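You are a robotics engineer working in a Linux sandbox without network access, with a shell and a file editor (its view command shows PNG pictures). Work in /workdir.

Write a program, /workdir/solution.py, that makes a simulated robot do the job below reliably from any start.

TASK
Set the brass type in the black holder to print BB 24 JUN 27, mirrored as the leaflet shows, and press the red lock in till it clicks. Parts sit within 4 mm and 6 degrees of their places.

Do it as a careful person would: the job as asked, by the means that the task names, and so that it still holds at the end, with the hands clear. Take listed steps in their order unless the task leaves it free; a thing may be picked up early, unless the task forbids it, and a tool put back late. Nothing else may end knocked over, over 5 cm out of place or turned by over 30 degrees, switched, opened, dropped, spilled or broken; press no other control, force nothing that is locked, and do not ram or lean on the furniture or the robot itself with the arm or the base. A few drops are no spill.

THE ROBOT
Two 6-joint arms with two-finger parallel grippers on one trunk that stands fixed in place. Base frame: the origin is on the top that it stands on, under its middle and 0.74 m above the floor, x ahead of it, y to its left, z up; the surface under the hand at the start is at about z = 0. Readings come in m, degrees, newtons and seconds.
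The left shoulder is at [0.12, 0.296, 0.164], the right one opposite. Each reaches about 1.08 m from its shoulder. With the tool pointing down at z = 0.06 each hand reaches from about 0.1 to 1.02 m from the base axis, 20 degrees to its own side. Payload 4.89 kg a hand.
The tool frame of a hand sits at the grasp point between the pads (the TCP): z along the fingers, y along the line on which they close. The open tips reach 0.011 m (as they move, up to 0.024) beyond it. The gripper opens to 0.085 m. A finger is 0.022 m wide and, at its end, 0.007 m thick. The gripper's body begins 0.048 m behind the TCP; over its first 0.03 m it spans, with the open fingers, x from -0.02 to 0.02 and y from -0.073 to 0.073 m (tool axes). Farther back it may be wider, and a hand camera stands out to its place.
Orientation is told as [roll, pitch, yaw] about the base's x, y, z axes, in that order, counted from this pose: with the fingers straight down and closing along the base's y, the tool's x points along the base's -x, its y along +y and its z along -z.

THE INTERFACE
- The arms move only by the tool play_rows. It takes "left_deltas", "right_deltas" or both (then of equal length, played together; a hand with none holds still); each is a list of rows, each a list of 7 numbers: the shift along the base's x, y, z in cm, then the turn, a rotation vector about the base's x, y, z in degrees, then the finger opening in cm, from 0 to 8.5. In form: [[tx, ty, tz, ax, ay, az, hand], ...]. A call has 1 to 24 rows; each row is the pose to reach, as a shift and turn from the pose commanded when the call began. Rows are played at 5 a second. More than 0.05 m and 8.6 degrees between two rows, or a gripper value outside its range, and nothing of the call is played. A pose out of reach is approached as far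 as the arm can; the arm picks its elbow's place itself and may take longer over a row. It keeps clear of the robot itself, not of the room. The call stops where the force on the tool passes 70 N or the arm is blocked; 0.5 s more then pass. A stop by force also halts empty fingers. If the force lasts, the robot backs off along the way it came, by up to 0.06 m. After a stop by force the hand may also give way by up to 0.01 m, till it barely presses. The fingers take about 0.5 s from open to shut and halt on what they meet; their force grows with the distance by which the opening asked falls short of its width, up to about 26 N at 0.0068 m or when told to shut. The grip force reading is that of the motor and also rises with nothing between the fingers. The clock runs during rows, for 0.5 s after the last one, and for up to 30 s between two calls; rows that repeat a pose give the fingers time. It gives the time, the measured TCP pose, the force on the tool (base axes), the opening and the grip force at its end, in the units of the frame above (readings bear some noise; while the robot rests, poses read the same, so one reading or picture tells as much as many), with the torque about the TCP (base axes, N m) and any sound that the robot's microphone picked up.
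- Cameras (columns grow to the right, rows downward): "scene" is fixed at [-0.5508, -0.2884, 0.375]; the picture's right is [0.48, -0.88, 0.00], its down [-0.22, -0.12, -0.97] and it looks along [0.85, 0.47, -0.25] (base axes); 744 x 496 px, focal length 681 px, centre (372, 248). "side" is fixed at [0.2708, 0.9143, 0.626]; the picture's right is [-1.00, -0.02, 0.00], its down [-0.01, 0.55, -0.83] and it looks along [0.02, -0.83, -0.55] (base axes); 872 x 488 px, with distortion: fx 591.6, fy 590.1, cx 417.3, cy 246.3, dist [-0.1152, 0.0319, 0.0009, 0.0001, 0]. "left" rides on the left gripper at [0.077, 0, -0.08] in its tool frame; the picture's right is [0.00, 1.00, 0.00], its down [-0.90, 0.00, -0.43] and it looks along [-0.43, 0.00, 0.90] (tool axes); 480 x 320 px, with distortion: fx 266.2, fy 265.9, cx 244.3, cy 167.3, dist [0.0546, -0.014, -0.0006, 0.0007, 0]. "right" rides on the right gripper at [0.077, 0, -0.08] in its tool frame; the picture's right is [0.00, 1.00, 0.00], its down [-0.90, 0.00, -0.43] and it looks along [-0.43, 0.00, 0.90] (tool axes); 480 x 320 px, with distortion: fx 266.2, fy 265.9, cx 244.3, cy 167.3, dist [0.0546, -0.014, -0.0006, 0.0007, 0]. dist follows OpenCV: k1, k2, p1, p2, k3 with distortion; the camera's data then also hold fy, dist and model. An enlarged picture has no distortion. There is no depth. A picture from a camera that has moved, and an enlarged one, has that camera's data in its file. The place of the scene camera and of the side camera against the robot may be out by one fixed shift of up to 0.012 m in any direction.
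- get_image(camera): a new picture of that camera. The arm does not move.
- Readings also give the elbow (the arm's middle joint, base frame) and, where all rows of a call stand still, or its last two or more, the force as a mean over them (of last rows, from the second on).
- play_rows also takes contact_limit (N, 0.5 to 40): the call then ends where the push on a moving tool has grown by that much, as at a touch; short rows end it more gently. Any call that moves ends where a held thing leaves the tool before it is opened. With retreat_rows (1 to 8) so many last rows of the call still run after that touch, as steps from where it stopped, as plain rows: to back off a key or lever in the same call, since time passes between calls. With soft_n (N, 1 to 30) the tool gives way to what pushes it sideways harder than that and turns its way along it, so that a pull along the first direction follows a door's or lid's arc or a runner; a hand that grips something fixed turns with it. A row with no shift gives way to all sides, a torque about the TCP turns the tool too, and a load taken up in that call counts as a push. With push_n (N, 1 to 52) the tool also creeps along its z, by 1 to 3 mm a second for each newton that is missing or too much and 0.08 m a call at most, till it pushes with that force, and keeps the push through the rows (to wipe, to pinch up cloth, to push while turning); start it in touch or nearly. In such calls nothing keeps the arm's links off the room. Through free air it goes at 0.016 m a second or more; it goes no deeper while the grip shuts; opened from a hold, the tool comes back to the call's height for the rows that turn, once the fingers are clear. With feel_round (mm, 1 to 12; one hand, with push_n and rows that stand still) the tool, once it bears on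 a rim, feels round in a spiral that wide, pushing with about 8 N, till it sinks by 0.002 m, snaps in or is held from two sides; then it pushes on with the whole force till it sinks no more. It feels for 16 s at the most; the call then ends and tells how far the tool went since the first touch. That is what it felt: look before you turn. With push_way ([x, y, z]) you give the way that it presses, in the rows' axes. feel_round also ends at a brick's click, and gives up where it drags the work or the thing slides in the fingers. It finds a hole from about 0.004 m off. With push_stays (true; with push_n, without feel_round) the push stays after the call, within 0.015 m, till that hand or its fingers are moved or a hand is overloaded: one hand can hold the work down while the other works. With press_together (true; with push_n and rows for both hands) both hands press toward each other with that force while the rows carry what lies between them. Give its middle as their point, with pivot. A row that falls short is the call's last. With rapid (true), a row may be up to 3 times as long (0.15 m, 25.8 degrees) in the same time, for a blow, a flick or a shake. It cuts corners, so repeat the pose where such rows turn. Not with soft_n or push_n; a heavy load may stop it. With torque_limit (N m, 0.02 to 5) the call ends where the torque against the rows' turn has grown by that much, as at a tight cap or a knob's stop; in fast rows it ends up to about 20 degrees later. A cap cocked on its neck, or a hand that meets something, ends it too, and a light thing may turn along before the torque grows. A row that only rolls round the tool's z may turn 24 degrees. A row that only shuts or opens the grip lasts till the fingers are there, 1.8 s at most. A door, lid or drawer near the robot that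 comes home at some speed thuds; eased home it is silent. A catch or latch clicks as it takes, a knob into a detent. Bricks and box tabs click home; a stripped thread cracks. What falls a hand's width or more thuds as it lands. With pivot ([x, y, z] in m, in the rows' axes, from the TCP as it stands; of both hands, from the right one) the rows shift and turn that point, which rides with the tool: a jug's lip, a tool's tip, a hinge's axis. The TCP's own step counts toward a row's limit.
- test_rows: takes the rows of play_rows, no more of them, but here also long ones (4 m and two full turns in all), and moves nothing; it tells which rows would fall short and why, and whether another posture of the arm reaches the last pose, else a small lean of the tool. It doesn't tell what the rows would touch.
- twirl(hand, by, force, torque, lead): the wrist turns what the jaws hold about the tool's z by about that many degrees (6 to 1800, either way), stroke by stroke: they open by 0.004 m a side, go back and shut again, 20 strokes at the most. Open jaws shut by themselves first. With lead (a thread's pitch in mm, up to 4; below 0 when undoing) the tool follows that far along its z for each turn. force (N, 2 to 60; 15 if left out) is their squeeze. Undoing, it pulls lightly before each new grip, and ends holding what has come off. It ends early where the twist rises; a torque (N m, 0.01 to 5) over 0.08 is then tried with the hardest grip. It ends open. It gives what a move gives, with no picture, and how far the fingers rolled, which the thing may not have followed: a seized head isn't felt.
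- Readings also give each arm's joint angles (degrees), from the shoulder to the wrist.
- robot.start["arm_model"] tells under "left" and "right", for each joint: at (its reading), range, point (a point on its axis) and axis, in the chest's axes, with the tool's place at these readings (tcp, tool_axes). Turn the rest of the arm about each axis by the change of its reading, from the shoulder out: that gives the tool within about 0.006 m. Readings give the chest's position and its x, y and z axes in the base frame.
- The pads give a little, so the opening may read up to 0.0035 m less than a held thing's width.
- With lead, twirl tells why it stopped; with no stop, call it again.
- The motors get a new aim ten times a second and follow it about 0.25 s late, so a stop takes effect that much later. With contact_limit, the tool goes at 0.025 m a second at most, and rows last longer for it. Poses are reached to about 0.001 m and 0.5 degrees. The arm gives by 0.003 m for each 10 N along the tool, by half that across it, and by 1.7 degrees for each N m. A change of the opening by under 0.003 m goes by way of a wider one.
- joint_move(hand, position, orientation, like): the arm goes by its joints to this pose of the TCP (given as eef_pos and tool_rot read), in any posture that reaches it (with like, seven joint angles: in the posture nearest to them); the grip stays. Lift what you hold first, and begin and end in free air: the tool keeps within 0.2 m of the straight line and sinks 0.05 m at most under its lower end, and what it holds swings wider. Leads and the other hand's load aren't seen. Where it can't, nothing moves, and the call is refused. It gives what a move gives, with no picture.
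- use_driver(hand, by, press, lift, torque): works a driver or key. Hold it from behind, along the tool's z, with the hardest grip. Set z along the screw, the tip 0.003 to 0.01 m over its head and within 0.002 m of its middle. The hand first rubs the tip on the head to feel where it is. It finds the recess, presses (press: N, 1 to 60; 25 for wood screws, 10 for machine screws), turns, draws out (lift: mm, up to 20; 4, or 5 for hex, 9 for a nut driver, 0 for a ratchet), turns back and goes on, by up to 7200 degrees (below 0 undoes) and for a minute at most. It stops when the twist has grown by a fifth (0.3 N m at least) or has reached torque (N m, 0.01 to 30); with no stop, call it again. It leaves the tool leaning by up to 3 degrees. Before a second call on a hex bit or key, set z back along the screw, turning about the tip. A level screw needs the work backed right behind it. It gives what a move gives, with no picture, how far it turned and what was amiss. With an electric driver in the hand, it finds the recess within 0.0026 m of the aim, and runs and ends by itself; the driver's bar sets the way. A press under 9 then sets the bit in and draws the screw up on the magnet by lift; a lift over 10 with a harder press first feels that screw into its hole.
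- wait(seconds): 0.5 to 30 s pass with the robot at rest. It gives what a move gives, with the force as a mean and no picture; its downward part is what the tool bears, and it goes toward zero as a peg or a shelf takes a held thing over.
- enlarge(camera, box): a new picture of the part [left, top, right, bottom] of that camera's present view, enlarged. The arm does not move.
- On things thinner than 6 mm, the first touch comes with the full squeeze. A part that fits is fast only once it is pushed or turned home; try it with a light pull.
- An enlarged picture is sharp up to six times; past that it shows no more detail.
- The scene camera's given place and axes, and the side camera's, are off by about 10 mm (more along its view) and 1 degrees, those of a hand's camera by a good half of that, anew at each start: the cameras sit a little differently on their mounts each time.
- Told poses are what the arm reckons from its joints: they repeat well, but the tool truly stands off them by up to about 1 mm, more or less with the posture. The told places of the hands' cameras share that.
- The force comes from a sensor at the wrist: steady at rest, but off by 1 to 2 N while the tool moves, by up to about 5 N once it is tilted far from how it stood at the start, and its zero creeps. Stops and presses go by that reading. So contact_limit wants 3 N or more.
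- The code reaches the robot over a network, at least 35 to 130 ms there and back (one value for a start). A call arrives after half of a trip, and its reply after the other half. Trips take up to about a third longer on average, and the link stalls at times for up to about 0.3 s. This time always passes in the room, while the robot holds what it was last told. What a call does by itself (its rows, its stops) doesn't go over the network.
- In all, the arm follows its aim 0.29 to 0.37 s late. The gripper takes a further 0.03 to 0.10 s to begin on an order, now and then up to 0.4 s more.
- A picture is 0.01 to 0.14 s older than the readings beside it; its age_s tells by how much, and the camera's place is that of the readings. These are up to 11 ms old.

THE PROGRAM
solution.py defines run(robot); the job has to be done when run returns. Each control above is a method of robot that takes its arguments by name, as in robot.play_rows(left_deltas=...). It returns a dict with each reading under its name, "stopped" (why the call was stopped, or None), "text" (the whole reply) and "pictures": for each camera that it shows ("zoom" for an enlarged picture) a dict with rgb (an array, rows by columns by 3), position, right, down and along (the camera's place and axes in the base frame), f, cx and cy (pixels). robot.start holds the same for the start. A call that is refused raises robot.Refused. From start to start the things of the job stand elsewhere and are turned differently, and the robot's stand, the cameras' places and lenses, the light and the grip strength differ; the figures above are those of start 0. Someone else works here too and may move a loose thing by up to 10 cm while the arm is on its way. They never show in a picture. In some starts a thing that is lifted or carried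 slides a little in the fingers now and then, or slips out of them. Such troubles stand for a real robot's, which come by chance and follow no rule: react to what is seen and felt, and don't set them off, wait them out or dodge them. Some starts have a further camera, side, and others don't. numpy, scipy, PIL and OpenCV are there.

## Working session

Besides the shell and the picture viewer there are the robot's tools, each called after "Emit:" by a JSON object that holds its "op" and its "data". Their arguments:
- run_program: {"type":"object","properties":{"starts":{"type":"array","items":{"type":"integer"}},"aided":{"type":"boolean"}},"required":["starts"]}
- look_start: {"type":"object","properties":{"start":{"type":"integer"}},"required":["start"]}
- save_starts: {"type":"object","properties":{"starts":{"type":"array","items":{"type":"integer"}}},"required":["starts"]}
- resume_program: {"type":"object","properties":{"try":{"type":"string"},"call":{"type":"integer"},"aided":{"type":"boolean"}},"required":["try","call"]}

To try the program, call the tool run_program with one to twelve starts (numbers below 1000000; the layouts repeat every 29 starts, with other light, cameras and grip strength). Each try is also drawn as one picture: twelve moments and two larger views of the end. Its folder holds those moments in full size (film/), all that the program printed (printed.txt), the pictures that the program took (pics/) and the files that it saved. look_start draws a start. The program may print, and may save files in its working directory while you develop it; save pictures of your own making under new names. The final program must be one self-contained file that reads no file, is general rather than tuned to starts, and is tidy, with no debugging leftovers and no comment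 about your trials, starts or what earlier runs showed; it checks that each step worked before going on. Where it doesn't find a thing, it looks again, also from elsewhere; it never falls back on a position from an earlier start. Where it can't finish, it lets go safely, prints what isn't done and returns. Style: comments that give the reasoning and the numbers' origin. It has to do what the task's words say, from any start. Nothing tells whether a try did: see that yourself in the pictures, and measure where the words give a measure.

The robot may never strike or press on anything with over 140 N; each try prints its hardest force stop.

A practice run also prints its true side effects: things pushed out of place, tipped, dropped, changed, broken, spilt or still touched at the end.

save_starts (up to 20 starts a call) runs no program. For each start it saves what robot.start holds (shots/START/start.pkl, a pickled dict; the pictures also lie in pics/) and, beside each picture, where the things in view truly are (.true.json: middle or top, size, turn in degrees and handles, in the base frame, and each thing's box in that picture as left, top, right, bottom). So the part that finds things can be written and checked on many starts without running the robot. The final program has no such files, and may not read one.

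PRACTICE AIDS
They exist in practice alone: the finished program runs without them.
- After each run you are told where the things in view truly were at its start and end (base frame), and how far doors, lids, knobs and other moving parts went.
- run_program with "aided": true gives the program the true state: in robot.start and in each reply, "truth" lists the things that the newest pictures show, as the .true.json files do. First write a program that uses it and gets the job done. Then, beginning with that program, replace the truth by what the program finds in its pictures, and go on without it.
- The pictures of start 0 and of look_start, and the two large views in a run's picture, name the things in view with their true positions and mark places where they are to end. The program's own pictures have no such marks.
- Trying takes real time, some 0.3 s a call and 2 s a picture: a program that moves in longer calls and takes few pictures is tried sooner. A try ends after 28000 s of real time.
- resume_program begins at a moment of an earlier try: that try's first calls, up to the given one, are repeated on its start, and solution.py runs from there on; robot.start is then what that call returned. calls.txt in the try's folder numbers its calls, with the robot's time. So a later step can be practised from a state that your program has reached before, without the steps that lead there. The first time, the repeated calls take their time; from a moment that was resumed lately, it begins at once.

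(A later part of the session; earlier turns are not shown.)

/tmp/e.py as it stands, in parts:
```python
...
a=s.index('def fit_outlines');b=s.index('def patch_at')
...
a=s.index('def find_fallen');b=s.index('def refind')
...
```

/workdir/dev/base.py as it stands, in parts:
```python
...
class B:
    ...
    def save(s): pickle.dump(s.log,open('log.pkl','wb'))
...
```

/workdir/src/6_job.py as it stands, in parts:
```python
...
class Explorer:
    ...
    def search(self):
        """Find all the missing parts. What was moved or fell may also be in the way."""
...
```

Emit:
{"op": "run_program", "data": {"starts": [1034,1035,1036,1037,1038,1039,1040,1041,1042,1043]}}

```text
start 1034: the program ran to its end; ended at 346 s after 296 calls; force stops 0; side effects: none; picture: runs/038_start1034/film.png
truly, at the start (base frame, m): figure seven type slug middle [0.202, 0.143, 0.013], turned 171.0 degrees; figure two type slug middle [0.413, 0.334, 0.018], turned -38.0 degrees; june type slug middle [0.19, 0.032, 0.013], turned 112.0 degrees; figure four type slug middle [0.445, 0.035, 0.013], turned -140.0 degrees; figure two type slug middle [0.239, -0.07, 0.013], turned 124.0 degrees; best before type slug middle [0.458, -0.117, 0.013], turned -176.0 degrees; type lock middle [0.135, -0.007, 0.017], turned 98.0 degrees; leaflet middle [0.6, -0.093, 0.133], turned -86.0 degrees; figure three type slug middle [0.397, 0.276, 0.018], turned -116.0 degrees; figure tray middle [0.366, 0.291, 0.006], turned -114.0 degrees; figure five type slug middle [0.361, 0.364, 0.018], turned -112.0 degrees; january type slug middle [0.36, -0.315, 0.018], turned -87.0 degrees; july type slug middle [0.29, -0.225, 0.018], turned -88.0 degrees; word tray middle [0.325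, -0.27, 0.006], turned -90.0 degrees
truly, at the end (base frame, m): figure seven type slug middle [0.325, 0.073, 0.029], turned -90.0 degrees; figure two type slug middle [0.325, -0.021, 0.029], turned -90.0 degrees; june type slug middle [0.325, 0.026, 0.029], turned -90.0 degrees; figure four type slug middle [0.325, -0.004, 0.029], turned -90.0 degrees; figure two type slug middle [0.325, 0.056, 0.029], turned -90.0 degrees; best before type slug middle [0.325, -0.044, 0.029], turned -90.0 degrees; type lock middle [0.325, -0.071, 0.033], turned -90.0 degrees; figure five type slug middle [0.361, 0.364, 0.018], turned -112.0 degrees; january type slug middle [0.36, -0.315, 0.018], turned -87.0 degrees; figure three type slug middle [0.397, 0.276, 0.018], turned -116.0 degrees; figure tray middle [0.366, 0.291, 0.006], turned -114.0 degrees
Trying again: BB is no longer where it was seen.
The holder prints BB 24 JUN 27 and the lock has clicked.

start 1035: the program ran to its end; ended at 334 s after 364 calls; force stops 0; side effects: none; picture: runs/038_start1035/film.png
truly, at the start (base frame, m): figure seven type slug middle [0.359, -0.079, 0.013], turned 84.0 degrees; figure two type slug middle [0.258, 0.362, 0.013], turned -50.0 degrees; june type slug middle [0.065, -0.182, 0.013], turned -16.0 degrees; figure four type slug middle [0.355, 0.179, 0.013], turned 7.0 degrees; figure two type slug middle [0.302, -0.019, 0.013], turned -165.0 degrees; best before type slug middle [0.322, -0.121, 0.013], turned 92.0 degrees; type lock middle [0.325, -0.183, 0.017], turned -149.0 degrees; leaflet middle [0.529, -0.017, 0.133], turned -99.0 degrees; figure three type slug middle [0.26, 0.17, 0.018], turned -92.0 degrees; january type slug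 middle [0.26, -0.415, 0.018], turned -87.0 degrees; figure tray middle [0.225, 0.17, 0.006], turned -90.0 degrees; word tray middle [0.225, -0.37, 0.006], turned -90.0 degrees; figure five type slug middle [0.19, 0.235, 0.018], turned -88.0 degrees
truly, at the end (base frame, m): figure seven type slug middle [0.225, -0.027, 0.029], turned -90.0 degrees; figure two type slug middle [0.225, -0.12, 0.029], turned -90.0 degrees; june type slug middle [0.225, -0.074, 0.029], turned -90.0 degrees; figure four type slug middle [0.225, -0.104, 0.029], turned -90.0 degrees; figure two type slug middle [0.225, -0.044, 0.029], turned -90.0 degrees; best before type slug middle [0.225, -0.144, 0.029], turned -90.0 degrees; type lock middle [0.225, -0.171, 0.033], turned 90.0 degrees; january type slug middle [0.26, -0.415, 0.018], turned -87.0 degrees; word tray middle [0.225, -0.37, 0.006], turned -90.0 degrees
The holder prints BB 24 JUN 27 and the lock has clicked.

start 1036: the program ran to its end; ended at 456 s after 432 calls; force stops 0; side effects: none; picture: runs/038_start1036/film.png
truly, at the start (base frame, m): figure seven type slug middle [0.382, -0.068, 0.013], turned 168.0 degrees; figure two type slug middle [0.147, -0.151, 0.013], turned -1.0 degrees; june type slug middle [0.399, -0.127, 0.013], turned 118.0 degrees; figure four type slug middle [0.145, 0.053, 0.018], turned -120.0 degrees; figure two type slug middle [0.296, 0.313, 0.013], turned -107.0 degrees; best before type slug middle [0.232, -0.182, 0.013], turned 63.0 degrees; type lock middle [0.148, -0.207, 0.017], turned -25.0 degrees; leaflet middle [0.586, 0.021, 0.133], turned -87.0 degrees; january type slug middle [0.36, -0.415, 0.018], turned -87.0 degrees; word tray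 middle [0.325, -0.37, 0.006], turned -90.0 degrees; july type slug middle [0.29, -0.325, 0.018], turned -88.0 degrees; figure three type slug middle [0.224, 0.034, 0.018], turned -108.0 degrees
truly, at the end (base frame, m): figure seven type slug middle [0.325, -0.027, 0.029], turned -90.0 degrees; figure two type slug middle [0.325, -0.044, 0.029], turned -90.0 degrees; june type slug middle [0.325, -0.074, 0.029], turned -90.0 degrees; figure four type slug middle [0.325, -0.104, 0.029], turned -90.0 degrees; figure two type slug middle [0.325, -0.121, 0.029], turned -90.0 degrees; best before type slug middle [0.325, -0.144, 0.029], turned -90.0 degrees; type lock middle [0.325, -0.171, 0.033], turned 90.0 degrees; january type slug middle [0.36, -0.415, 0.018], turned -87.0 degrees; word tray middle [0.325, -0.37, 0.006], turned -90.0 degrees; july type slug middle [0.29, -0.325, 0.018], turned -88.0 degrees
Trying again: 4 slipped out of the fingers.
Trying again: 4 slipped out of the fingers.
The holder prints BB 24 JUN 27 and the lock has clicked.

start 1037: the program ran to its end; ended at 320 s after 325 calls; force stops 0; side effects: none; picture: runs/038_start1037/film.png
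truly, at the start (base frame, m): figure seven type slug middle [0.153, 0.25, 0.013], turned 14.0 degrees; figure two type slug middle [0.228, 0.136, 0.013], turned -101.0 degrees; june type slug middle [0.19, -0.167, 0.013], turned 158.0 degrees; figure four type slug middle [0.282, 0.346, 0.018], turned -124.0 degrees; figure two type slug middle [0.209, -0.019, 0.013], turned -82.0 degrees; best before type slug middle [0.47, 0.044, 0.013], turned -114.0 degrees; type lock middle [0.46, 0.098, 0.017], turned -158.0 degrees; figure three type slug middle [0.365, 0.353, 0.018], turned -91.0 degrees; leaflet middle [0.621, 0.081, 0.133], turned -84.0 degrees; figure tray middle [0.33, 0.353, 0.006], turned -89.0 degrees; figure five type slug middle [0.294, 0.417, 0.018], turned -87.0 degrees; july type slug middle [0.29, -0.175, 0.018], turned -88.0 degrees; january type slug middle [0.36, -0.265, 0.018], turned -87.0 degrees; word tray middle [0.325, -0.22, 0.006], turned -90.0 degrees
truly, at the end (base frame, m): figure seven type slug middle [0.325, 0.123, 0.029], turned -90.0 degrees; figure two type slug middle [0.325, 0.106, 0.029], turned -90.0 degrees; june type slug middle [0.325, 0.076, 0.029], turned -90.0 degrees; figure four type slug middle [0.325, 0.046, 0.029], turned -90.0 degrees; figure two type slug middle [0.325, 0.029, 0.029], turned -90.0 degrees; best before type slug middle [0.325, 0.006, 0.029], turned -90.0 degrees; type lock middle [0.325, -0.021, 0.033], turned 90.0 degrees; figure five type slug middle [0.294, 0.417, 0.018], turned -87.0 degrees; figure three type slug middle [0.365, 0.353, 0.018], turned -91.0 degrees; figure tray middle [0.33, 0.353, 0.006], turned -89.0 degrees
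Trying again: lock is no longer where it was seen.
The holder prints BB 24 JUN 27 and the lock has clicked.

start 1038: the program ran to its end; ended at 350 s after 296 calls; force stops 0; side effects: none; picture: runs/038_start1038/film.png
truly, at the start (base frame, m): figure seven type slug middle [0.145, 0.131, 0.018], turned 58.0 degrees; figure two type slug middle [0.159, -0.037, 0.013], turned -82.0 degrees; june type slug middle [0.168, -0.248, 0.018], turned 48.0 degrees; figure four type slug middle [0.392, -0.036, 0.013], turned 169.0 degrees; figure two type slug middle [0.429, 0.17, 0.013], turned 65.0 degrees; best before type slug middle [0.38, -0.219, 0.013], turned 12.0 degrees; type lock middle [0.218, -0.009, 0.017], turned -44.0 degrees; leaflet middle [0.618, -0.085, 0.133], turned -100.0 degrees; january type slug middle [0.24, -0.291, 0.018], turned -107.0 degrees; figure three type slug middle [0.246, 0.196, 0.018], turned -116.0 degrees; word tray middle [0.222, -0.237, 0.006], turned -110.0 degrees; july type slug middle [0.205, -0.182, 0.018], turned -108.0 degrees; figure tray middle [0.214, 0.21, 0.006], turned -114.0 degrees; figure five type slug middle [0.208, 0.283, 0.018], turned -112.0 degrees
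truly, at the end (base frame, m): figure seven type slug middle [0.325, 0.073, 0.029], turned -90.0 degrees; figure two type slug middle [0.325, -0.02, 0.029], turned -90.0 degrees; june type slug middle [0.325, 0.026, 0.029], turned -90.0 degrees; figure four type slug middle [0.325, -0.004, 0.029], turned -90.0 degrees; figure two type slug middle [0.325, 0.056, 0.029], turned -90.0 degrees; best before type slug middle [0.325, -0.044, 0.029], turned -90.0 degrees; type lock middle [0.325, -0.071, 0.033], turned 89.0 degrees
The holder prints BB 24 JUN 27 and the lock has clicked.

start 1039: the program ran to its end; ended at 360 s after 436 calls; force stops 0; side effects: none; picture: runs/038_start1039/film.png
truly, at the start (base frame, m): figure seven type slug middle [0.173, 0.145, 0.013], turned -30.0 degrees; figure two type slug middle [0.198, 0.297, 0.018], turned 148.0 degrees; june type slug middle [0.396, -0.243, 0.018], turned 111.0 degrees; figure four type slug middle [0.35, 0.324, 0.018], turned 52.0 degrees; figure two type slug middle [0.441, 0.22, 0.013], turned 106.0 degrees; best before type slug middle [0.154, -0.296, 0.013], turned 1.0 degrees; type lock middle [0.229, 0.076, 0.017], turned -91.0 degrees; figure three type slug middle [0.311, 0.303, 0.018], turned -115.0 degrees; leaflet middle [0.617, 0.078, 0.133], turned -82.0 degrees; january type slug middle [0.386, -0.322, 0.018], turned -77.0 degrees; figure five type slug middle [0.272, 0.391, 0.018], turned -111.0 degrees; figure tray middle [0.278, 0.317, 0.006], turned -113.0 degrees; word tray middle [0.344, -0.284, 0.006], turned -80.0 degrees; july type slug middle [0.302, -0.246, 0.018], turned -78.0 degrees
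truly, at the end (base frame, m): figure seven type slug middle [0.325, 0.073, 0.029], turned -90.0 degrees; figure two type slug middle [0.325, -0.02, 0.029], turned -90.0 degrees; june type slug middle [0.325, 0.026, 0.029], turned -90.0 degrees; figure four type slug middle [0.325, -0.004, 0.029], turned -90.0 degrees; figure two type slug middle [0.325, 0.056, 0.029], turned -90.0 degrees; best before type slug middle [0.325, -0.044, 0.029], turned -90.0 degrees; type lock middle [0.325, -0.071, 0.033], turned 90.0 degrees; figure five type slug middle [0.272, 0.391, 0.018], turned -111.0 degrees; january type slug middle [0.386, -0.322, 0.018], turned -77.0 degrees; figure three type slug middle [0.311, 0.303, 0.018], turned -115.0 degrees; figure tray middle [0.278, 0.317, 0.006], turned -113.0 degrees
Trying again: 7 is no longer where it was seen.
The holder prints BB 24 JUN 27 and the lock has clicked.

start 1040: the program ran to its end; ended at 723 s after 687 calls; force stops 0; side effects: none; picture: runs/038_start1040/film.png
truly, at the start (base frame, m): figure seven type slug middle [0.402, 0.174, 0.013], turned -10.0 degrees; figure two type slug middle [0.164, 0.21, 0.013], turned 64.0 degrees; june type slug middle [0.476, -0.123, 0.013], turned -34.0 degrees; figure four type slug middle [0.45, 0.167, 0.013], turned 70.0 degrees; figure two type slug middle [0.164, 0.051, 0.013], turned 173.0 degrees; best before type slug middle [0.428, 0.09, 0.013], turned -170.0 degrees; type lock middle [0.237, 0.215, 0.017], turned -126.0 degrees; january type slug middle [0.36, -0.215, 0.018], turned -87.0 degrees; leaflet middle [0.64, 0.13, 0.133], turned -90.0 degrees; word tray middle [0.325, -0.17, 0.006], turned -90.0 degrees; july type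 slug middle [0.29, -0.125, 0.018], turned -88.0 degrees; figure three type slug middle [0.36, 0.37, 0.018], turned -92.0 degrees; figure tray middle [0.325, 0.37, 0.006], turned -90.0 degrees; figure five type slug middle [0.29, 0.435, 0.018], turned -88.0 degrees
truly, at the end (base frame, m): figure seven type slug middle [0.325, 0.173, 0.029], turned -90.0 degrees; figure two type slug middle [0.325, 0.156, 0.029], turned -90.0 degrees; june type slug middle [0.325, 0.126, 0.029], turned -90.0 degrees; figure four type slug middle [0.325, 0.096, 0.029], turned -90.0 degrees; figure two type slug middle [0.325, 0.08, 0.029], turned -90.0 degrees; best before type slug middle [0.325, 0.056, 0.029], turned -90.0 degrees; type lock middle [0.325, 0.029, 0.033], turned 90.0 degrees; figure five type slug middle [0.29, 0.435, 0.018], turned -88.0 degrees; figure three type slug middle [0.36, 0.37, 0.018], turned -92.0 degrees; figure tray middle [0.325, 0.37, 0.006], turned -90.0 degrees
Trying again: 7 slipped out of the fingers.
Trying again: 2 slipped out of the fingers.
Trying again: 2 slipped out of the fingers.
Trying again: 2 slipped out of the fingers.
Trying again: lock slipped out of the fingers.
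The holder prints BB 24 JUN 27 and the lock has clicked.

start 1041: the program ran to its end; ended at 327 s after 321 calls; force stops 0; side effects: none; picture: runs/038_start1041/film.png
truly, at the start (base frame, m): figure seven type slug middle [0.394, 0.308, 0.013], turned -133.0 degrees; figure two type slug middle [0.4, 0.464, 0.013], turned 25.0 degrees; june type slug middle [0.133, -0.17, 0.013], turned 29.0 degrees; figure four type slug middle [0.292, 0.384, 0.018], turned -135.0 degrees; figure two type slug middle [0.388, 0.112, 0.013], turned -149.0 degrees; best before type slug middle [0.107, -0.232, 0.013], turned -149.0 degrees; type lock middle [0.198, -0.06, 0.017], turned 136.0 degrees; leaflet middle [0.54, 0.134, 0.133], turned -89.0 degrees; january type slug middle [0.31, -0.265, 0.018], turned -87.0 degrees; figure three type slug middle [0.286, 0.289, 0.018], turned -100.0 degrees
truly, at the end (base frame, m): figure seven type slug middle [0.275, 0.123, 0.029], turned -90.0 degrees; figure two type slug middle [0.275, 0.03, 0.029], turned -90.0 degrees; june type slug middle [0.275, 0.076, 0.029], turned -90.0 degrees; figure four type slug middle [0.275, 0.046, 0.029], turned -90.0 degrees; figure two type slug middle [0.275, 0.106, 0.029], turned -90.0 degrees; best before type slug middle [0.275, 0.006, 0.029], turned -90.0 degrees; type lock middle [0.275, -0.021, 0.033], turned -90.0 degrees; figure five type slug middle [0.225, 0.363, 0.018], turned -96.0 degrees; figure three type slug middle [0.286, 0.289, 0.018], turned -100.0 degrees
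The holder prints BB 24 JUN 27 and the lock has clicked.

start 1042: the program ran to its end; ended at 330 s after 277 calls; force stops 0; side effects: none; picture: runs/038_start1042/film.png
truly, at the start (base frame, m): figure seven type slug middle [0.224, -0.09, 0.013], turned 135.0 degrees; figure two type slug middle [0.436, 0.029, 0.013], turned 62.0 degrees; june type slug middle [0.248, 0.038, 0.013], turned 29.0 degrees; figure four type slug middle [0.222, 0.117, 0.013], turned -102.0 degrees; figure two type slug middle [0.14, 0.017, 0.013], turned 71.0 degrees; best before type slug middle [0.229, -0.026, 0.013], turned 14.0 degrees; type lock middle [0.469, -0.1, 0.017], turned -164.0 degrees; leaflet middle [0.634, -0.087, 0.133], turned -84.0 degrees; january type slug middle [0.36, -0.315, 0.018], turned -87.0 degrees; figure three type slug middle [0.36, 0.27, 0.018], turned -92.0 degrees; word tray middle [0.325, -0.27, 0.006], turned -90.0 degrees; july type slug middle [0.29, -0.225, 0.018], turned -88.0 degrees; figure tray middle [0.325, 0.27, 0.006], turned -90.0 degrees; figure five type slug middle [0.29, 0.335, 0.018], turned -88.0 degrees
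truly, at the end (base frame, m): figure seven type slug middle [0.325, 0.073, 0.029], turned -90.0 degrees; figure two type slug middle [0.325, 0.056, 0.029], turned -90.0 degrees; june type slug middle [0.325, 0.026, 0.029], turned -90.0 degrees; figure four type slug middle [0.325, -0.004, 0.029], turned -90.0 degrees; figure two type slug middle [0.325, -0.02, 0.029], turned -90.0 degrees; best before type slug middle [0.325, -0.044, 0.029], turned -90.0 degrees; type lock middle [0.325, -0.071, 0.033], turned 90.0 degrees; figure five type slug middle [0.29, 0.335, 0.018], turned -88.0 degrees; january type slug middle [0.36, -0.315, 0.018], turned -87.0 degrees; figure three type slug middle [0.36, 0.27, 0.018], turned -92.0 degrees
Trying again: 2 is no longer where it was seen.
The holder prints BB 24 JUN 27 and the lock has clicked.

start 1043: the program ran to its end; ended at 347 s after 324 calls; force stops 0; side effects: none; picture: runs/038_start1043/film.png
truly, at the start (base frame, m): figure seven type slug middle [0.04, -0.21, 0.013], turned -66.0 degrees; figure two type slug middle [0.11, 0.072, 0.013], turned -23.0 degrees; june type slug middle [0.328, -0.077, 0.013], turned 118.0 degrees; figure four type slug middle [0.28, 0.116, 0.018], turned -138.0 degrees; figure two type slug middle [0.288, 0.017, 0.013], turned 136.0 degrees; best before type slug middle [0.297, -0.158, 0.013], turned -93.0 degrees; type lock middle [0.348, -0.233, 0.017], turned 62.0 degrees; leaflet middle [0.506, 0.036, 0.133], turned -100.0 degrees; figure three type slug middle [0.284, 0.182, 0.018], turned -93.0 degrees
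truly, at the end (base frame, m): figure seven type slug middle [0.225, 0.023, 0.029], turned -90.0 degrees; figure two type slug middle [0.225, -0.071, 0.029], turned -90.0 degrees; june type slug middle [0.225, -0.024, 0.029], turned -90.0 degrees; figure four type slug middle [0.225, -0.054, 0.029], turned -90.0 degrees; figure two type slug middle [0.225, 0.006, 0.029], turned -90.0 degrees; best before type slug middle [0.225, -0.094, 0.029], turned -90.0 degrees; type lock middle [0.225, -0.121, 0.033], turned -90.0 degrees; january type slug middle [0.26, -0.365, 0.018], turned -87.0 degrees
The holder prints BB 24 JUN 27 and the lock has clicked.
```

View /workdir/runs/038_start1040/film.png

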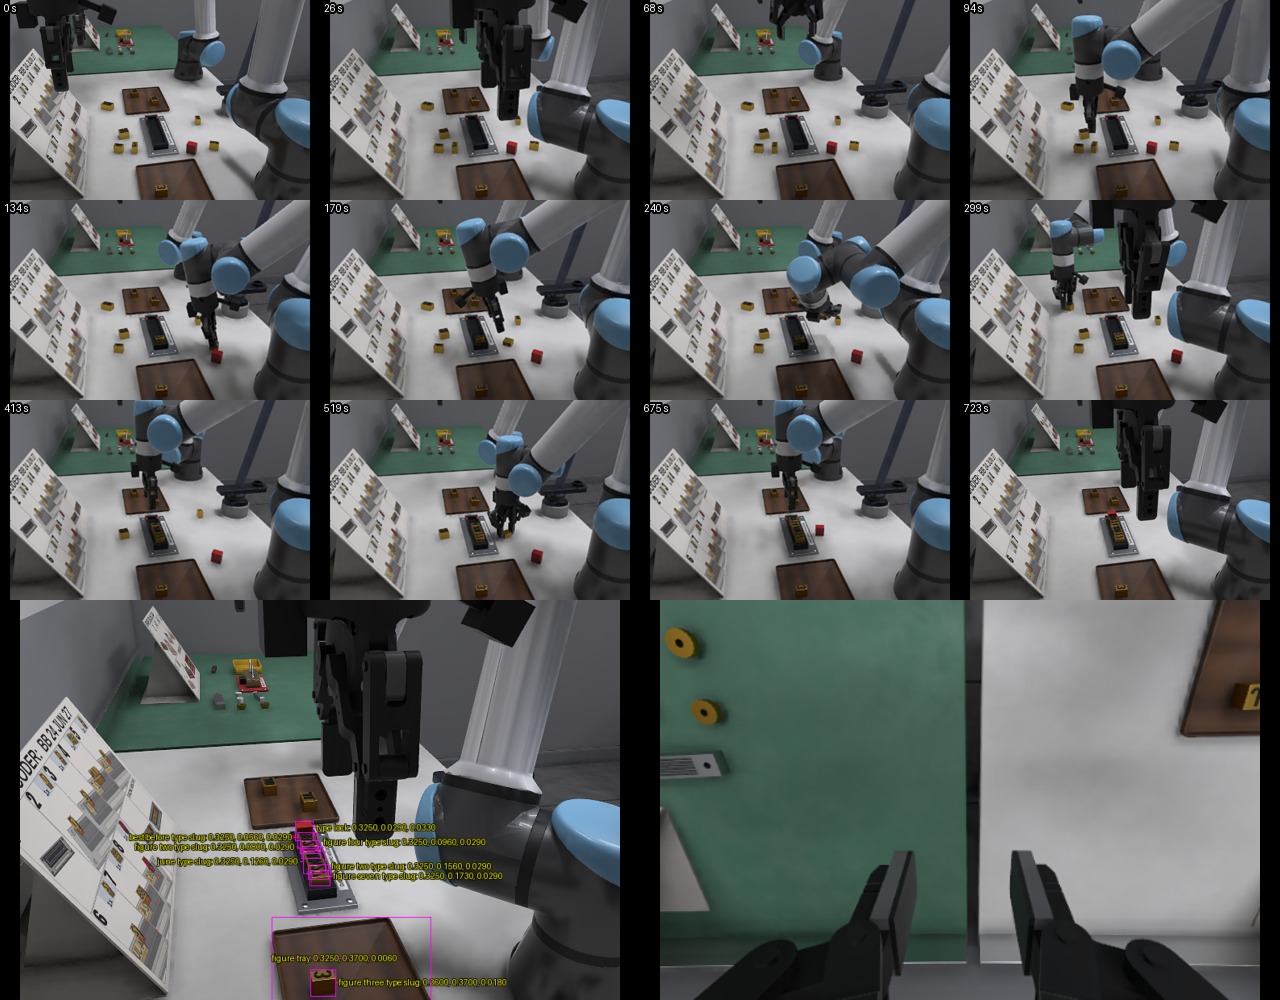

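```bash
cd /workdir && cp solution.py dev/final_038.py && ls runs/038_start1040 runs/038_start1040/film && ls runs/038_start1040/pics | tail -8; for d in runs/038_start*; do echo $d $(grep -ci 'heard' $d/calls.txt); done; tail -20 runs/038_start1040/calls.txt | cut -c1-220
```

```text
runs/038_start1040:
calls.txt
film
film.png
pics
printed.txt
solution.py

runs/038_start1040/film:
00_0s.png
01_26s.png
02_68s.png
03_94s.png
04_134s.png
05_170s.png
06_240s.png
07_299s.png
08_413s.png
09_519s.png
10_675s.png
11_723s.png
731_zoom.json
731_zoom.png
732_zoom.json
732_zoom.png
733_zoom.json
733_zoom.png
734_zoom.json
734_zoom.png
runs/038_start1034 0
runs/038_start1035 0
runs/038_start1036 0
runs/038_start1037 0
runs/038_start1038 0
runs/038_start1039 0
runs/038_start1040 0
runs/038_start1041 0
runs/038_start1042 0
runs/038_start1043 0
668 702.6 s play_rows
669 703.8 s play_rows
670 705.6 s play_rows
671 706.5 s play_rows
672 708.5 s play_rows
673 711.4 s play_rows
674 712.3 s play_rows
675 714.5 s play_rows
676 714.6 s test_rows
677 717.7 s play_rows
678 717.8 s enlarge
679 718.0 s enlarge
680 718.1 s enlarge
681 718.3 s enlarge
682 718.4 s enlarge
683 718.5 s enlarge
684 718.7 s enlarge
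685 719.7 s play_rows
686 719.8 s test_rows
687 723.2 s play_rows
```

```bash
cd /workdir && python3 - <<'E'
import glob, re
from PIL import Image
rows=[]
for s in (1034,1036,1038,1040,1043):
    f=sorted(glob.glob(f'runs/038_start{s}/pics/*_zoom.png'), key=lambda p:int(re.search(r'/(\d+)_zoom',p).group(1)))[-7:]
    rows.append([Image.open(p).convert('RGB').resize((240,160)) for p in f])
W=Image.new('RGB',(240*7,160*len(rows)))
for j,r in enumerate(rows):
    for i,im in enumerate(r): W.paste(im,(240*i,160*j))
W.save('/tmp/a.png')
E
```

```text
(no output)
```

View /tmp/a.png

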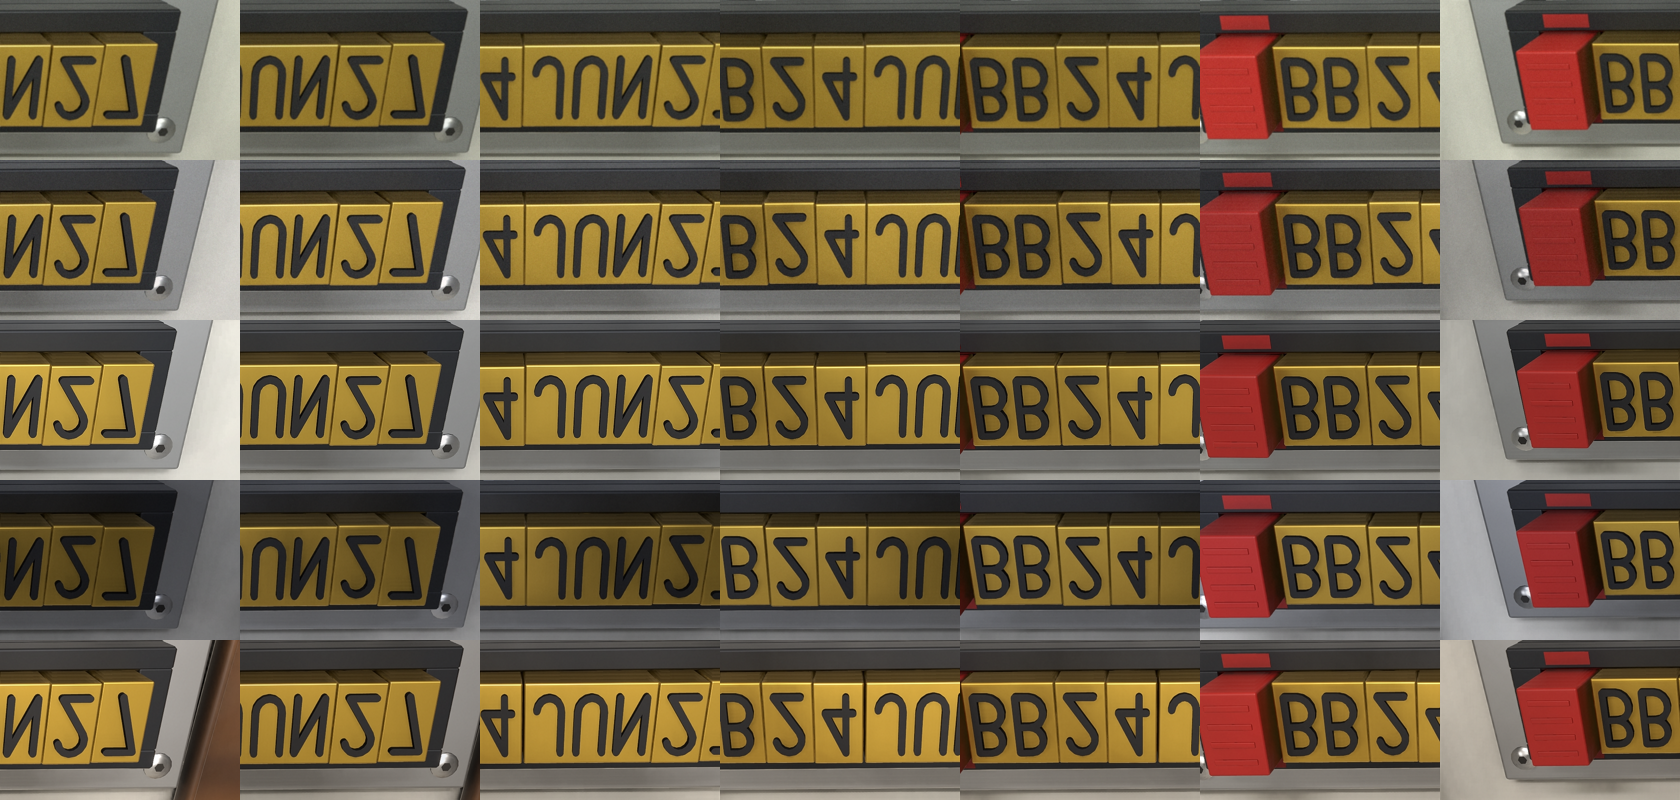

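Emit:
{"op": "run_program", "data": {"starts": [2001,2002,2003,2004,2005,2006,2007,2008,2009]}}

```text
start 2001: the program ran to its end; ended at 303 s after 252 calls; force stops 0; side effects: none; picture: runs/039_start2001/film.png
truly, at the start (base frame, m): figure seven type slug middle [0.443, 0.42, 0.013], turned -11.0 degrees; figure two type slug middle [0.393, 0.058, 0.013], turned 21.0 degrees; june type slug middle [0.161, -0.105, 0.013], turned 28.0 degrees; figure four type slug middle [0.066, 0.122, 0.013], turned 112.0 degrees; figure two type slug middle [0.219, 0.083, 0.013], turned -107.0 degrees; best before type slug middle [0.481, -0.217, 0.013], turned -19.0 degrees; type lock middle [0.205, 0.035, 0.017], turned -59.0 degrees; leaflet middle [0.595, 0.078, 0.133], turned -106.0 degrees; figure three type slug middle [0.36, 0.27, 0.018], turned -92.0 degrees; figure five type slug middle [0.29, 0.335, 0.018], turned -88.0 degrees; figure tray middle [0.325, 0.27, 0.006], turned -90.0 degrees; july type slug middle [0.29, -0.225, 0.018], turned -88.0 degrees; word tray middle [0.325, -0.27, 0.006], turned -90.0 degrees; january type slug middle [0.36, -0.315, 0.018], turned -87.0 degrees
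truly, at the end (base frame, m): figure seven type slug middle [0.325, 0.073, 0.029], turned -90.0 degrees; figure two type slug middle [0.325, 0.056, 0.029], turned -90.0 degrees; june type slug middle [0.325, 0.026, 0.029], turned -90.0 degrees; figure four type slug middle [0.325, -0.004, 0.029], turned -90.0 degrees; figure two type slug middle [0.325, -0.02, 0.029], turned -90.0 degrees; best before type slug middle [0.325, -0.044, 0.029], turned -90.0 degrees; type lock middle [0.325, -0.071, 0.033], turned 90.0 degrees; figure five type slug middle [0.29, 0.335, 0.018], turned -88.0 degrees; january type slug middle [0.36, -0.315, 0.018], turned -87.0 degrees; figure three type slug middle [0.36, 0.27, 0.018], turned -92.0 degrees
The holder prints BB 24 JUN 27 and the lock has clicked.

start 2002: the program ran to its end; ended at 304 s after 251 calls; force stops 0; side effects: none; picture: runs/039_start2002/film.png
truly, at the start (base frame, m): figure seven type slug middle [0.371, -0.13, 0.013], turned -165.0 degrees; figure two type slug middle [0.14, 0.105, 0.013], turned 155.0 degrees; june type slug middle [0.109, -0.048, 0.013], turned 132.0 degrees; figure four type slug middle [0.083, 0.117, 0.013], turned -155.0 degrees; figure two type slug middle [0.365, 0.002, 0.013], turned 76.0 degrees; best before type slug middle [0.358, -0.073, 0.013], turned -122.0 degrees; type lock middle [0.074, -0.115, 0.017], turned 1.0 degrees; leaflet middle [0.511, 0.065, 0.133], turned -93.0 degrees; figure three type slug middle [0.31, 0.22, 0.018], turned -92.0 degrees; january type slug middle [0.31, -0.365, 0.018], turned -87.0 degrees; figure tray middle [0.275, 0.22, 0.006], turned -90.0 degrees; figure five type slug middle [0.24, 0.285, 0.018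], turned -88.0 degrees
truly, at the end (base frame, m): figure seven type slug middle [0.275, 0.023, 0.029], turned -90.0 degrees; figure two type slug middle [0.275, -0.071, 0.029], turned -90.0 degrees; june type slug middle [0.275, -0.024, 0.029], turned -90.0 degrees; figure four type slug middle [0.275, -0.054, 0.029], turned -90.0 degrees; figure two type slug middle [0.275, 0.006, 0.029], turned -90.0 degrees; best before type slug middle [0.275, -0.094, 0.029], turned -90.0 degrees; type lock middle [0.275, -0.121, 0.033], turned -90.0 degrees; january type slug middle [0.31, -0.365, 0.018], turned -87.0 degrees; word tray middle [0.275, -0.32, 0.006], turned -90.0 degrees
The holder prints BB 24 JUN 27 and the lock has clicked.

start 2003: the program ran to its end; ended at 701 s after 699 calls; force stops 0; side effects: none; picture: runs/039_start2003/film.png
truly, at the start (base frame, m): figure seven type slug middle [0.21, 0.143, 0.013], turned 19.0 degrees; figure two type slug middle [0.416, 0.144, 0.013], turned -109.0 degrees; june type slug middle [0.332, -0.201, 0.018], turned 88.0 degrees; figure four type slug middle [0.184, 0.334, 0.013], turned -158.0 degrees; figure two type slug middle [0.387, 0.31, 0.018], turned 131.0 degrees; best before type slug middle [0.215, -0.165, 0.013], turned 174.0 degrees; type lock middle [0.429, 0.027, 0.017], turned -137.0 degrees; leaflet middle [0.632, 0.1, 0.133], turned -82.0 degrees; january type slug middle [0.418, -0.2, 0.018], turned -76.0 degrees; figure three type slug middle [0.417, 0.365, 0.018], turned -88.0 degrees; word tray middle [0.375, -0.163, 0.006], turned -79.0 degrees; july type slug middle [0.332, -0.125, 0.018], turned -77.0 degrees; figure five type slug middle [0.343,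 0.424, 0.018], turned -84.0 degrees; figure tray middle [0.383, 0.362, 0.006], turned -86.0 degrees
truly, at the end (base frame, m): figure seven type slug middle [0.325, 0.173, 0.029], turned -90.0 degrees; figure two type slug middle [0.325, 0.156, 0.029], turned -90.0 degrees; june type slug middle [0.325, 0.126, 0.029], turned -90.0 degrees; figure four type slug middle [0.325, 0.096, 0.029], turned -90.0 degrees; figure two type slug middle [0.325, 0.08, 0.029], turned -90.0 degrees; best before type slug middle [0.325, 0.056, 0.029], turned -90.0 degrees; type lock middle [0.325, 0.029, 0.033], turned 90.0 degrees; figure five type slug middle [0.343, 0.424, 0.018], turned -84.0 degrees; figure three type slug middle [0.417, 0.365, 0.018], turned -88.0 degrees; figure tray middle [0.383, 0.362, 0.006], turned -86.0 degrees
Trying again: 7 slipped out of the fingers.
Trying again: JUN slipped out of the fingers.
Trying again: JUN is no longer where it was seen.
Trying again: JUN slipped out of the fingers.
Trying again: JUN slipped out of the fingers.
Trying again: the fingers closed on 0 mm, not on JUN.
Trying again: 4 slipped out of the fingers.
Trying again: 4 slipped out of the fingers.
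The holder prints BB 24 JUN 27 and the lock has clicked.

start 2004: the program ran to its end; ended at 431 s after 421 calls; force stops 0; side effects: none; picture: runs/039_start2004/film.png
truly, at the start (base frame, m): figure seven type slug middle [0.442, 0.348, 0.013], turned -152.0 degrees; figure two type slug middle [0.435, 0.135, 0.013], turned -97.0 degrees; june type slug middle [0.443, 0.054, 0.013], turned 53.0 degrees; figure four type slug middle [0.191, 0.287, 0.018], turned 148.0 degrees; figure two type slug middle [0.196, 0.041, 0.013], turned -180.0 degrees; best before type slug middle [0.099, -0.2, 0.013], turned 47.0 degrees; type lock middle [0.144, 0.001, 0.017], turned -174.0 degrees; leaflet middle [0.607, 0.2, 0.133], turned -95.0 degrees; july type slug middle [0.29, -0.125, 0.018], turned -88.0 degrees; january type slug middle [0.36, -0.215, 0.018], turned -87.0 degrees; word tray middle [0.325, -0.17, 0.006], turned -90.0 degrees; figure five type slug middle [0.257, 0.433, 0.018], turned -110.0 degrees; figure three type slug middle [0.297, 0.347, 0.018], turned -114.0 degrees
truly, at the end (base frame, m): figure seven type slug middle [0.325, 0.173, 0.029], turned -90.0 degrees; figure two type slug middle [0.325, 0.156, 0.029], turned -90.0 degrees; june type slug middle [0.325, 0.126, 0.029], turned -90.0 degrees; figure four type slug middle [0.325, 0.096, 0.029], turned -90.0 degrees; figure two type slug middle [0.325, 0.079, 0.029], turned -90.0 degrees; best before type slug middle [0.325, 0.056, 0.029], turned -90.0 degrees; type lock middle [0.325, 0.029, 0.033], turned -90.0 degrees; figure five type slug middle [0.256, 0.433, 0.018], turned -110.0 degrees; figure three type slug middle [0.296, 0.346, 0.018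], turned -114.0 degrees; figure tray middle [0.264, 0.359, 0.006], turned -112.0 degrees
Trying again: 2 does not sit in its place.
Trying again: BB slipped out of the fingers.
The holder prints BB 24 JUN 27 and the lock has clicked.

start 2005: the program ran to its end; ended at 309 s after 265 calls; force stops 0; side effects: none; picture: runs/039_start2005/film.png
truly, at the start (base frame, m): figure seven type slug middle [0.338, 0.103, 0.013], turned -142.0 degrees; figure two type slug middle [0.385, 0.206, 0.018], turned -54.0 degrees; june type slug middle [0.187, -0.069, 0.013], turned -83.0 degrees; figure four type slug middle [0.397, 0.06, 0.013], turned 131.0 degrees; figure two type slug middle [0.083, -0.044, 0.013], turned -96.0 degrees; best before type slug middle [0.094, -0.174, 0.013], turned -117.0 degrees; type lock middle [0.137, -0.027, 0.017], turned 22.0 degrees; leaflet middle [0.555, -0.109, 0.133], turned -97.0 degrees; figure three type slug middle [0.364, 0.253, 0.018], turned -93.0 degrees; january type slug middle [0.36, -0.365, 0.018], turned -87.0 degrees; figure tray middle [0.329, 0.254, 0.006], turned -91.0 degrees; word tray middle [0.325, -0.32, 0.006], turned -90.0 degrees; july type slug middle [0.29, -0.275, 0.018], turned -88.0 degrees; figure five type slug middle [0.296, 0.32, 0.018], turned -89.0 degrees
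truly, at the end (base frame, m): figure seven type slug middle [0.325, 0.023, 0.029], turned -90.0 degrees; figure two type slug middle [0.325, 0.006, 0.029], turned -90.0 degrees; june type slug middle [0.325, -0.024, 0.029], turned -90.0 degrees; figure four type slug middle [0.325, -0.054, 0.029], turned -90.0 degrees; figure two type slug middle [0.325, -0.071, 0.029], turned -90.0 degrees; best before type slug middle [0.325, -0.094, 0.029], turned -90.0 degrees; type lock middle [0.325, -0.121, 0.033], turned -91.0 degrees; january type slug middle [0.36, -0.365, 0.018], turned -87.0 degrees; figure five type slug middle [0.296, 0.32, 0.018], turned -89.0 degrees; word tray middle [0.325, -0.32, 0.006], turned -90.0 degrees
The holder prints BB 24 JUN 27 and the lock has clicked.

start 2006: the program ran to its end; ended at 310 s after 260 calls; force stops 0; side effects: none; picture: runs/039_start2006/film.png
truly, at the start (base frame, m): figure seven type slug middle [0.149, -0.048, 0.013], turned -86.0 degrees; figure two type slug middle [0.209, 0.01, 0.013], turned -175.0 degrees; june type slug middle [0.165, -0.182, 0.013], turned 135.0 degrees; figure four type slug middle [0.437, 0.077, 0.013], turned 153.0 degrees; figure two type slug middle [0.434, -0.029, 0.013], turned 80.0 degrees; best before type slug middle [0.445, -0.175, 0.013], turned 133.0 degrees; type lock middle [0.14, 0.072, 0.017], turned 63.0 degrees; leaflet middle [0.602, 0.068, 0.133], turned -97.0 degrees; figure three type slug middle [0.36, 0.32, 0.018], turned -92.0 degrees; january type slug middle [0.36, -0.265, 0.018], turned -87.0 degrees; figure tray middle [0.325, 0.32, 0.006], turned -90.0 degrees
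truly, at the end (base frame, m): figure seven type slug middle [0.325, 0.123, 0.029], turned -90.0 degrees; figure two type slug middle [0.325, 0.106, 0.029], turned -90.0 degrees; june type slug middle [0.325, 0.076, 0.029], turned -90.0 degrees; figure four type slug middle [0.325, 0.046, 0.029], turned -90.0 degrees; figure two type slug middle [0.325, 0.03, 0.029], turned -90.0 degrees; best before type slug middle [0.325, 0.006, 0.029], turned -90.0 degrees; type lock middle [0.325, -0.021, 0.033], turned -90.0 degrees; figure five type slug middle [0.29, 0.385, 0.018], turned -88.0 degrees; figure three type slug middle [0.36, 0.32, 0.018], turned -92.0 degrees; figure tray middle [0.325, 0.32, 0.006], turned -90.0 degrees
Trying again: 7 slipped out of the fingers.
The holder prints BB 24 JUN 27 and the lock has clicked.

start 2007: the program ran to its end; ended at 377 s after 356 calls; force stops 0; side effects: none; picture: runs/039_start2007/film.png
truly, at the start (base frame, m): figure seven type slug middle [0.539, 0.083, 0.013], turned -114.0 degrees; figure two type slug middle [0.369, 0.097, 0.018], turned -86.0 degrees; june type slug middle [0.083, -0.142, 0.013], turned -26.0 degrees; figure four type slug middle [0.209, -0.136, 0.013], turned -154.0 degrees; figure two type slug middle [0.191, 0.085, 0.013], turned 142.0 degrees; best before type slug middle [0.186, 0.032, 0.013], turned -177.0 degrees; type lock middle [0.258, -0.128, 0.017], turned -110.0 degrees; leaflet middle [0.594, -0.221, 0.133], turned -82.0 degrees; january type slug middle [0.36, -0.415, 0.018], turned -87.0 degrees; word tray middle [0.325, -0.37, 0.006], turned -90.0 degrees; july type slug middle [0.29, -0.325, 0.018], turned -88.0 degrees; figure three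 type slug middle [0.36, 0.17, 0.018], turned -92.0 degrees; figure tray middle [0.325, 0.17, 0.006], turned -90.0 degrees; figure five type slug middle [0.29, 0.235, 0.018], turned -88.0 degrees
truly, at the end (base frame, m): figure seven type slug middle [0.325, -0.027, 0.029], turned -90.0 degrees; figure two type slug middle [0.325, -0.044, 0.029], turned -90.0 degrees; june type slug middle [0.325, -0.074, 0.029], turned -90.0 degrees; figure four type slug middle [0.325, -0.104, 0.029], turned -90.0 degrees; figure two type slug middle [0.325, -0.121, 0.029], turned -90.0 degrees; best before type slug middle [0.325, -0.144, 0.029], turned -90.0 degrees; type lock middle [0.325, -0.171, 0.033], turned 90.0 degrees; january type slug middle [0.36, -0.415, 0.018], turned -87.0 degrees; word tray middle [0.325, -0.37, 0.006], turned -90.0 degrees; july type slug middle [0.29, -0.325, 0.018], turned -88.0 degrees
Trying again: 4 slipped out of the fingers.
The holder prints BB 24 JUN 27 and the lock has clicked.

start 2008: the program ran to its end; ended at 625 s after 527 calls; force stops 0; side effects: none; picture: runs/039_start2008/film.png
truly, at the start (base frame, m): figure seven type slug middle [0.22, -0.093, 0.013], turned -74.0 degrees; figure two type slug middle [0.485, 0.383, 0.013], turned -132.0 degrees; june type slug middle [0.107, -0.069, 0.013], turned -72.0 degrees; figure four type slug middle [0.157, -0.026, 0.013], turned -9.0 degrees; figure two type slug middle [0.422, -0.054, 0.013], turned -117.0 degrees; best before type slug middle [0.245, -0.357, 0.013], turned 151.0 degrees; type lock middle [0.422, 0.047, 0.017], turned -132.0 degrees; leaflet middle [0.596, 0.103, 0.133], turned -78.0 degrees; figure three type slug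 middle [0.36, 0.27, 0.018], turned -92.0 degrees; figure tray middle [0.325, 0.27, 0.006], turned -90.0 degrees; figure five type slug middle [0.29, 0.335, 0.018], turned -88.0 degrees; january type slug middle [0.386, -0.329, 0.018], turned -67.0 degrees
truly, at the end (base frame, m): figure seven type slug middle [0.325, 0.073, 0.029], turned -90.0 degrees; figure two type slug middle [0.325, -0.02, 0.029], turned -90.0 degrees; june type slug middle [0.325, 0.026, 0.029], turned -90.0 degrees; figure four type slug middle [0.325, -0.004, 0.029], turned -90.0 degrees; figure two type slug middle [0.325, 0.056, 0.029], turned -90.0 degrees; best before type slug middle [0.325, -0.044, 0.029], turned -90.0 degrees; type lock middle [0.325, -0.071, 0.033], turned 90.0 degrees; january type slug middle [0.386, -0.329, 0.018], turned -67.0 degrees; figure five type slug middle [0.29, 0.335, 0.018], turned -88.0 degrees; word tray middle [0.338, -0.299, 0.006], turned -70.0 degrees; figure three type slug middle [0.36, 0.27, 0.018], turned -92.0 degrees
Trying again: 2 slipped out of the fingers.
Trying again: 2 slipped out of the fingers.
Trying again: 2 is no longer where it was seen.
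Trying again: 2 slipped out of the fingers.
The holder prints BB 24 JUN 27 and the lock has clicked.

start 2009: the program ran to its end; ended at 345 s after 436 calls; force stops 0; side effects: none; picture: runs/039_start2009/film.png
truly, at the start (base frame, m): figure seven type slug middle [0.461, 0.352, 0.013], turned -26.0 degrees; figure two type slug middle [0.211, 0.035, 0.013], turned -126.0 degrees; june type slug middle [0.42, 0.085, 0.013], turned -156.0 degrees; figure four type slug middle [0.404, 0.153, 0.013], turned -105.0 degrees; figure two type slug middle [0.136, 0.241, 0.013], turned 128.0 degrees; best before type slug middle [0.17, -0.326, 0.013], turned 73.0 degrees; type lock middle [0.138, -0.122, 0.017], turned -11.0 degrees; leaflet middle [0.607, 0.169, 0.133], turned -96.0 degrees; figure three type slug middle [0.36, 0.37, 0.018], turned -92.0 degrees; figure five type slug middle [0.29, 0.435, 0.018], turned -88.0 degrees; figure tray middle [0.325, 0.37, 0.006], turned -90.0 degrees; january type slug middle [0.36, -0.215, 0.018], turned -87.0 degrees; july type slug middle [0.29, -0.125, 0.018], turned -88.0 degrees; word tray middle [0.325, -0.17, 0.006], turned -90.0 degrees
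truly, at the end (base frame, m): figure seven type slug middle [0.325, 0.172, 0.029], turned -90.0 degrees; figure two type slug middle [0.325, 0.156, 0.029], turned -90.0 degrees; june type slug middle [0.325, 0.126, 0.029], turned -90.0 degrees; figure four type slug middle [0.325, 0.096, 0.029], turned -90.0 degrees; figure two type slug middle [0.325, 0.079, 0.029], turned -90.0 degrees; best before type slug middle [0.325, 0.056, 0.029], turned -90.0 degrees; type lock middle [0.325, 0.029, 0.033], turned -89.0 degrees; figure five type slug middle [0.29, 0.435, 0.018], turned -88.0 degrees; figure three type slug middle [0.36, 0.37, 0.018], turned -92.0 degrees; figure tray middle [0.325, 0.37, 0.006], turned -90.0 degrees
Trying again: 2 is no longer where it was seen.
The holder prints BB 24 JUN 27 and the lock has clicked.
```

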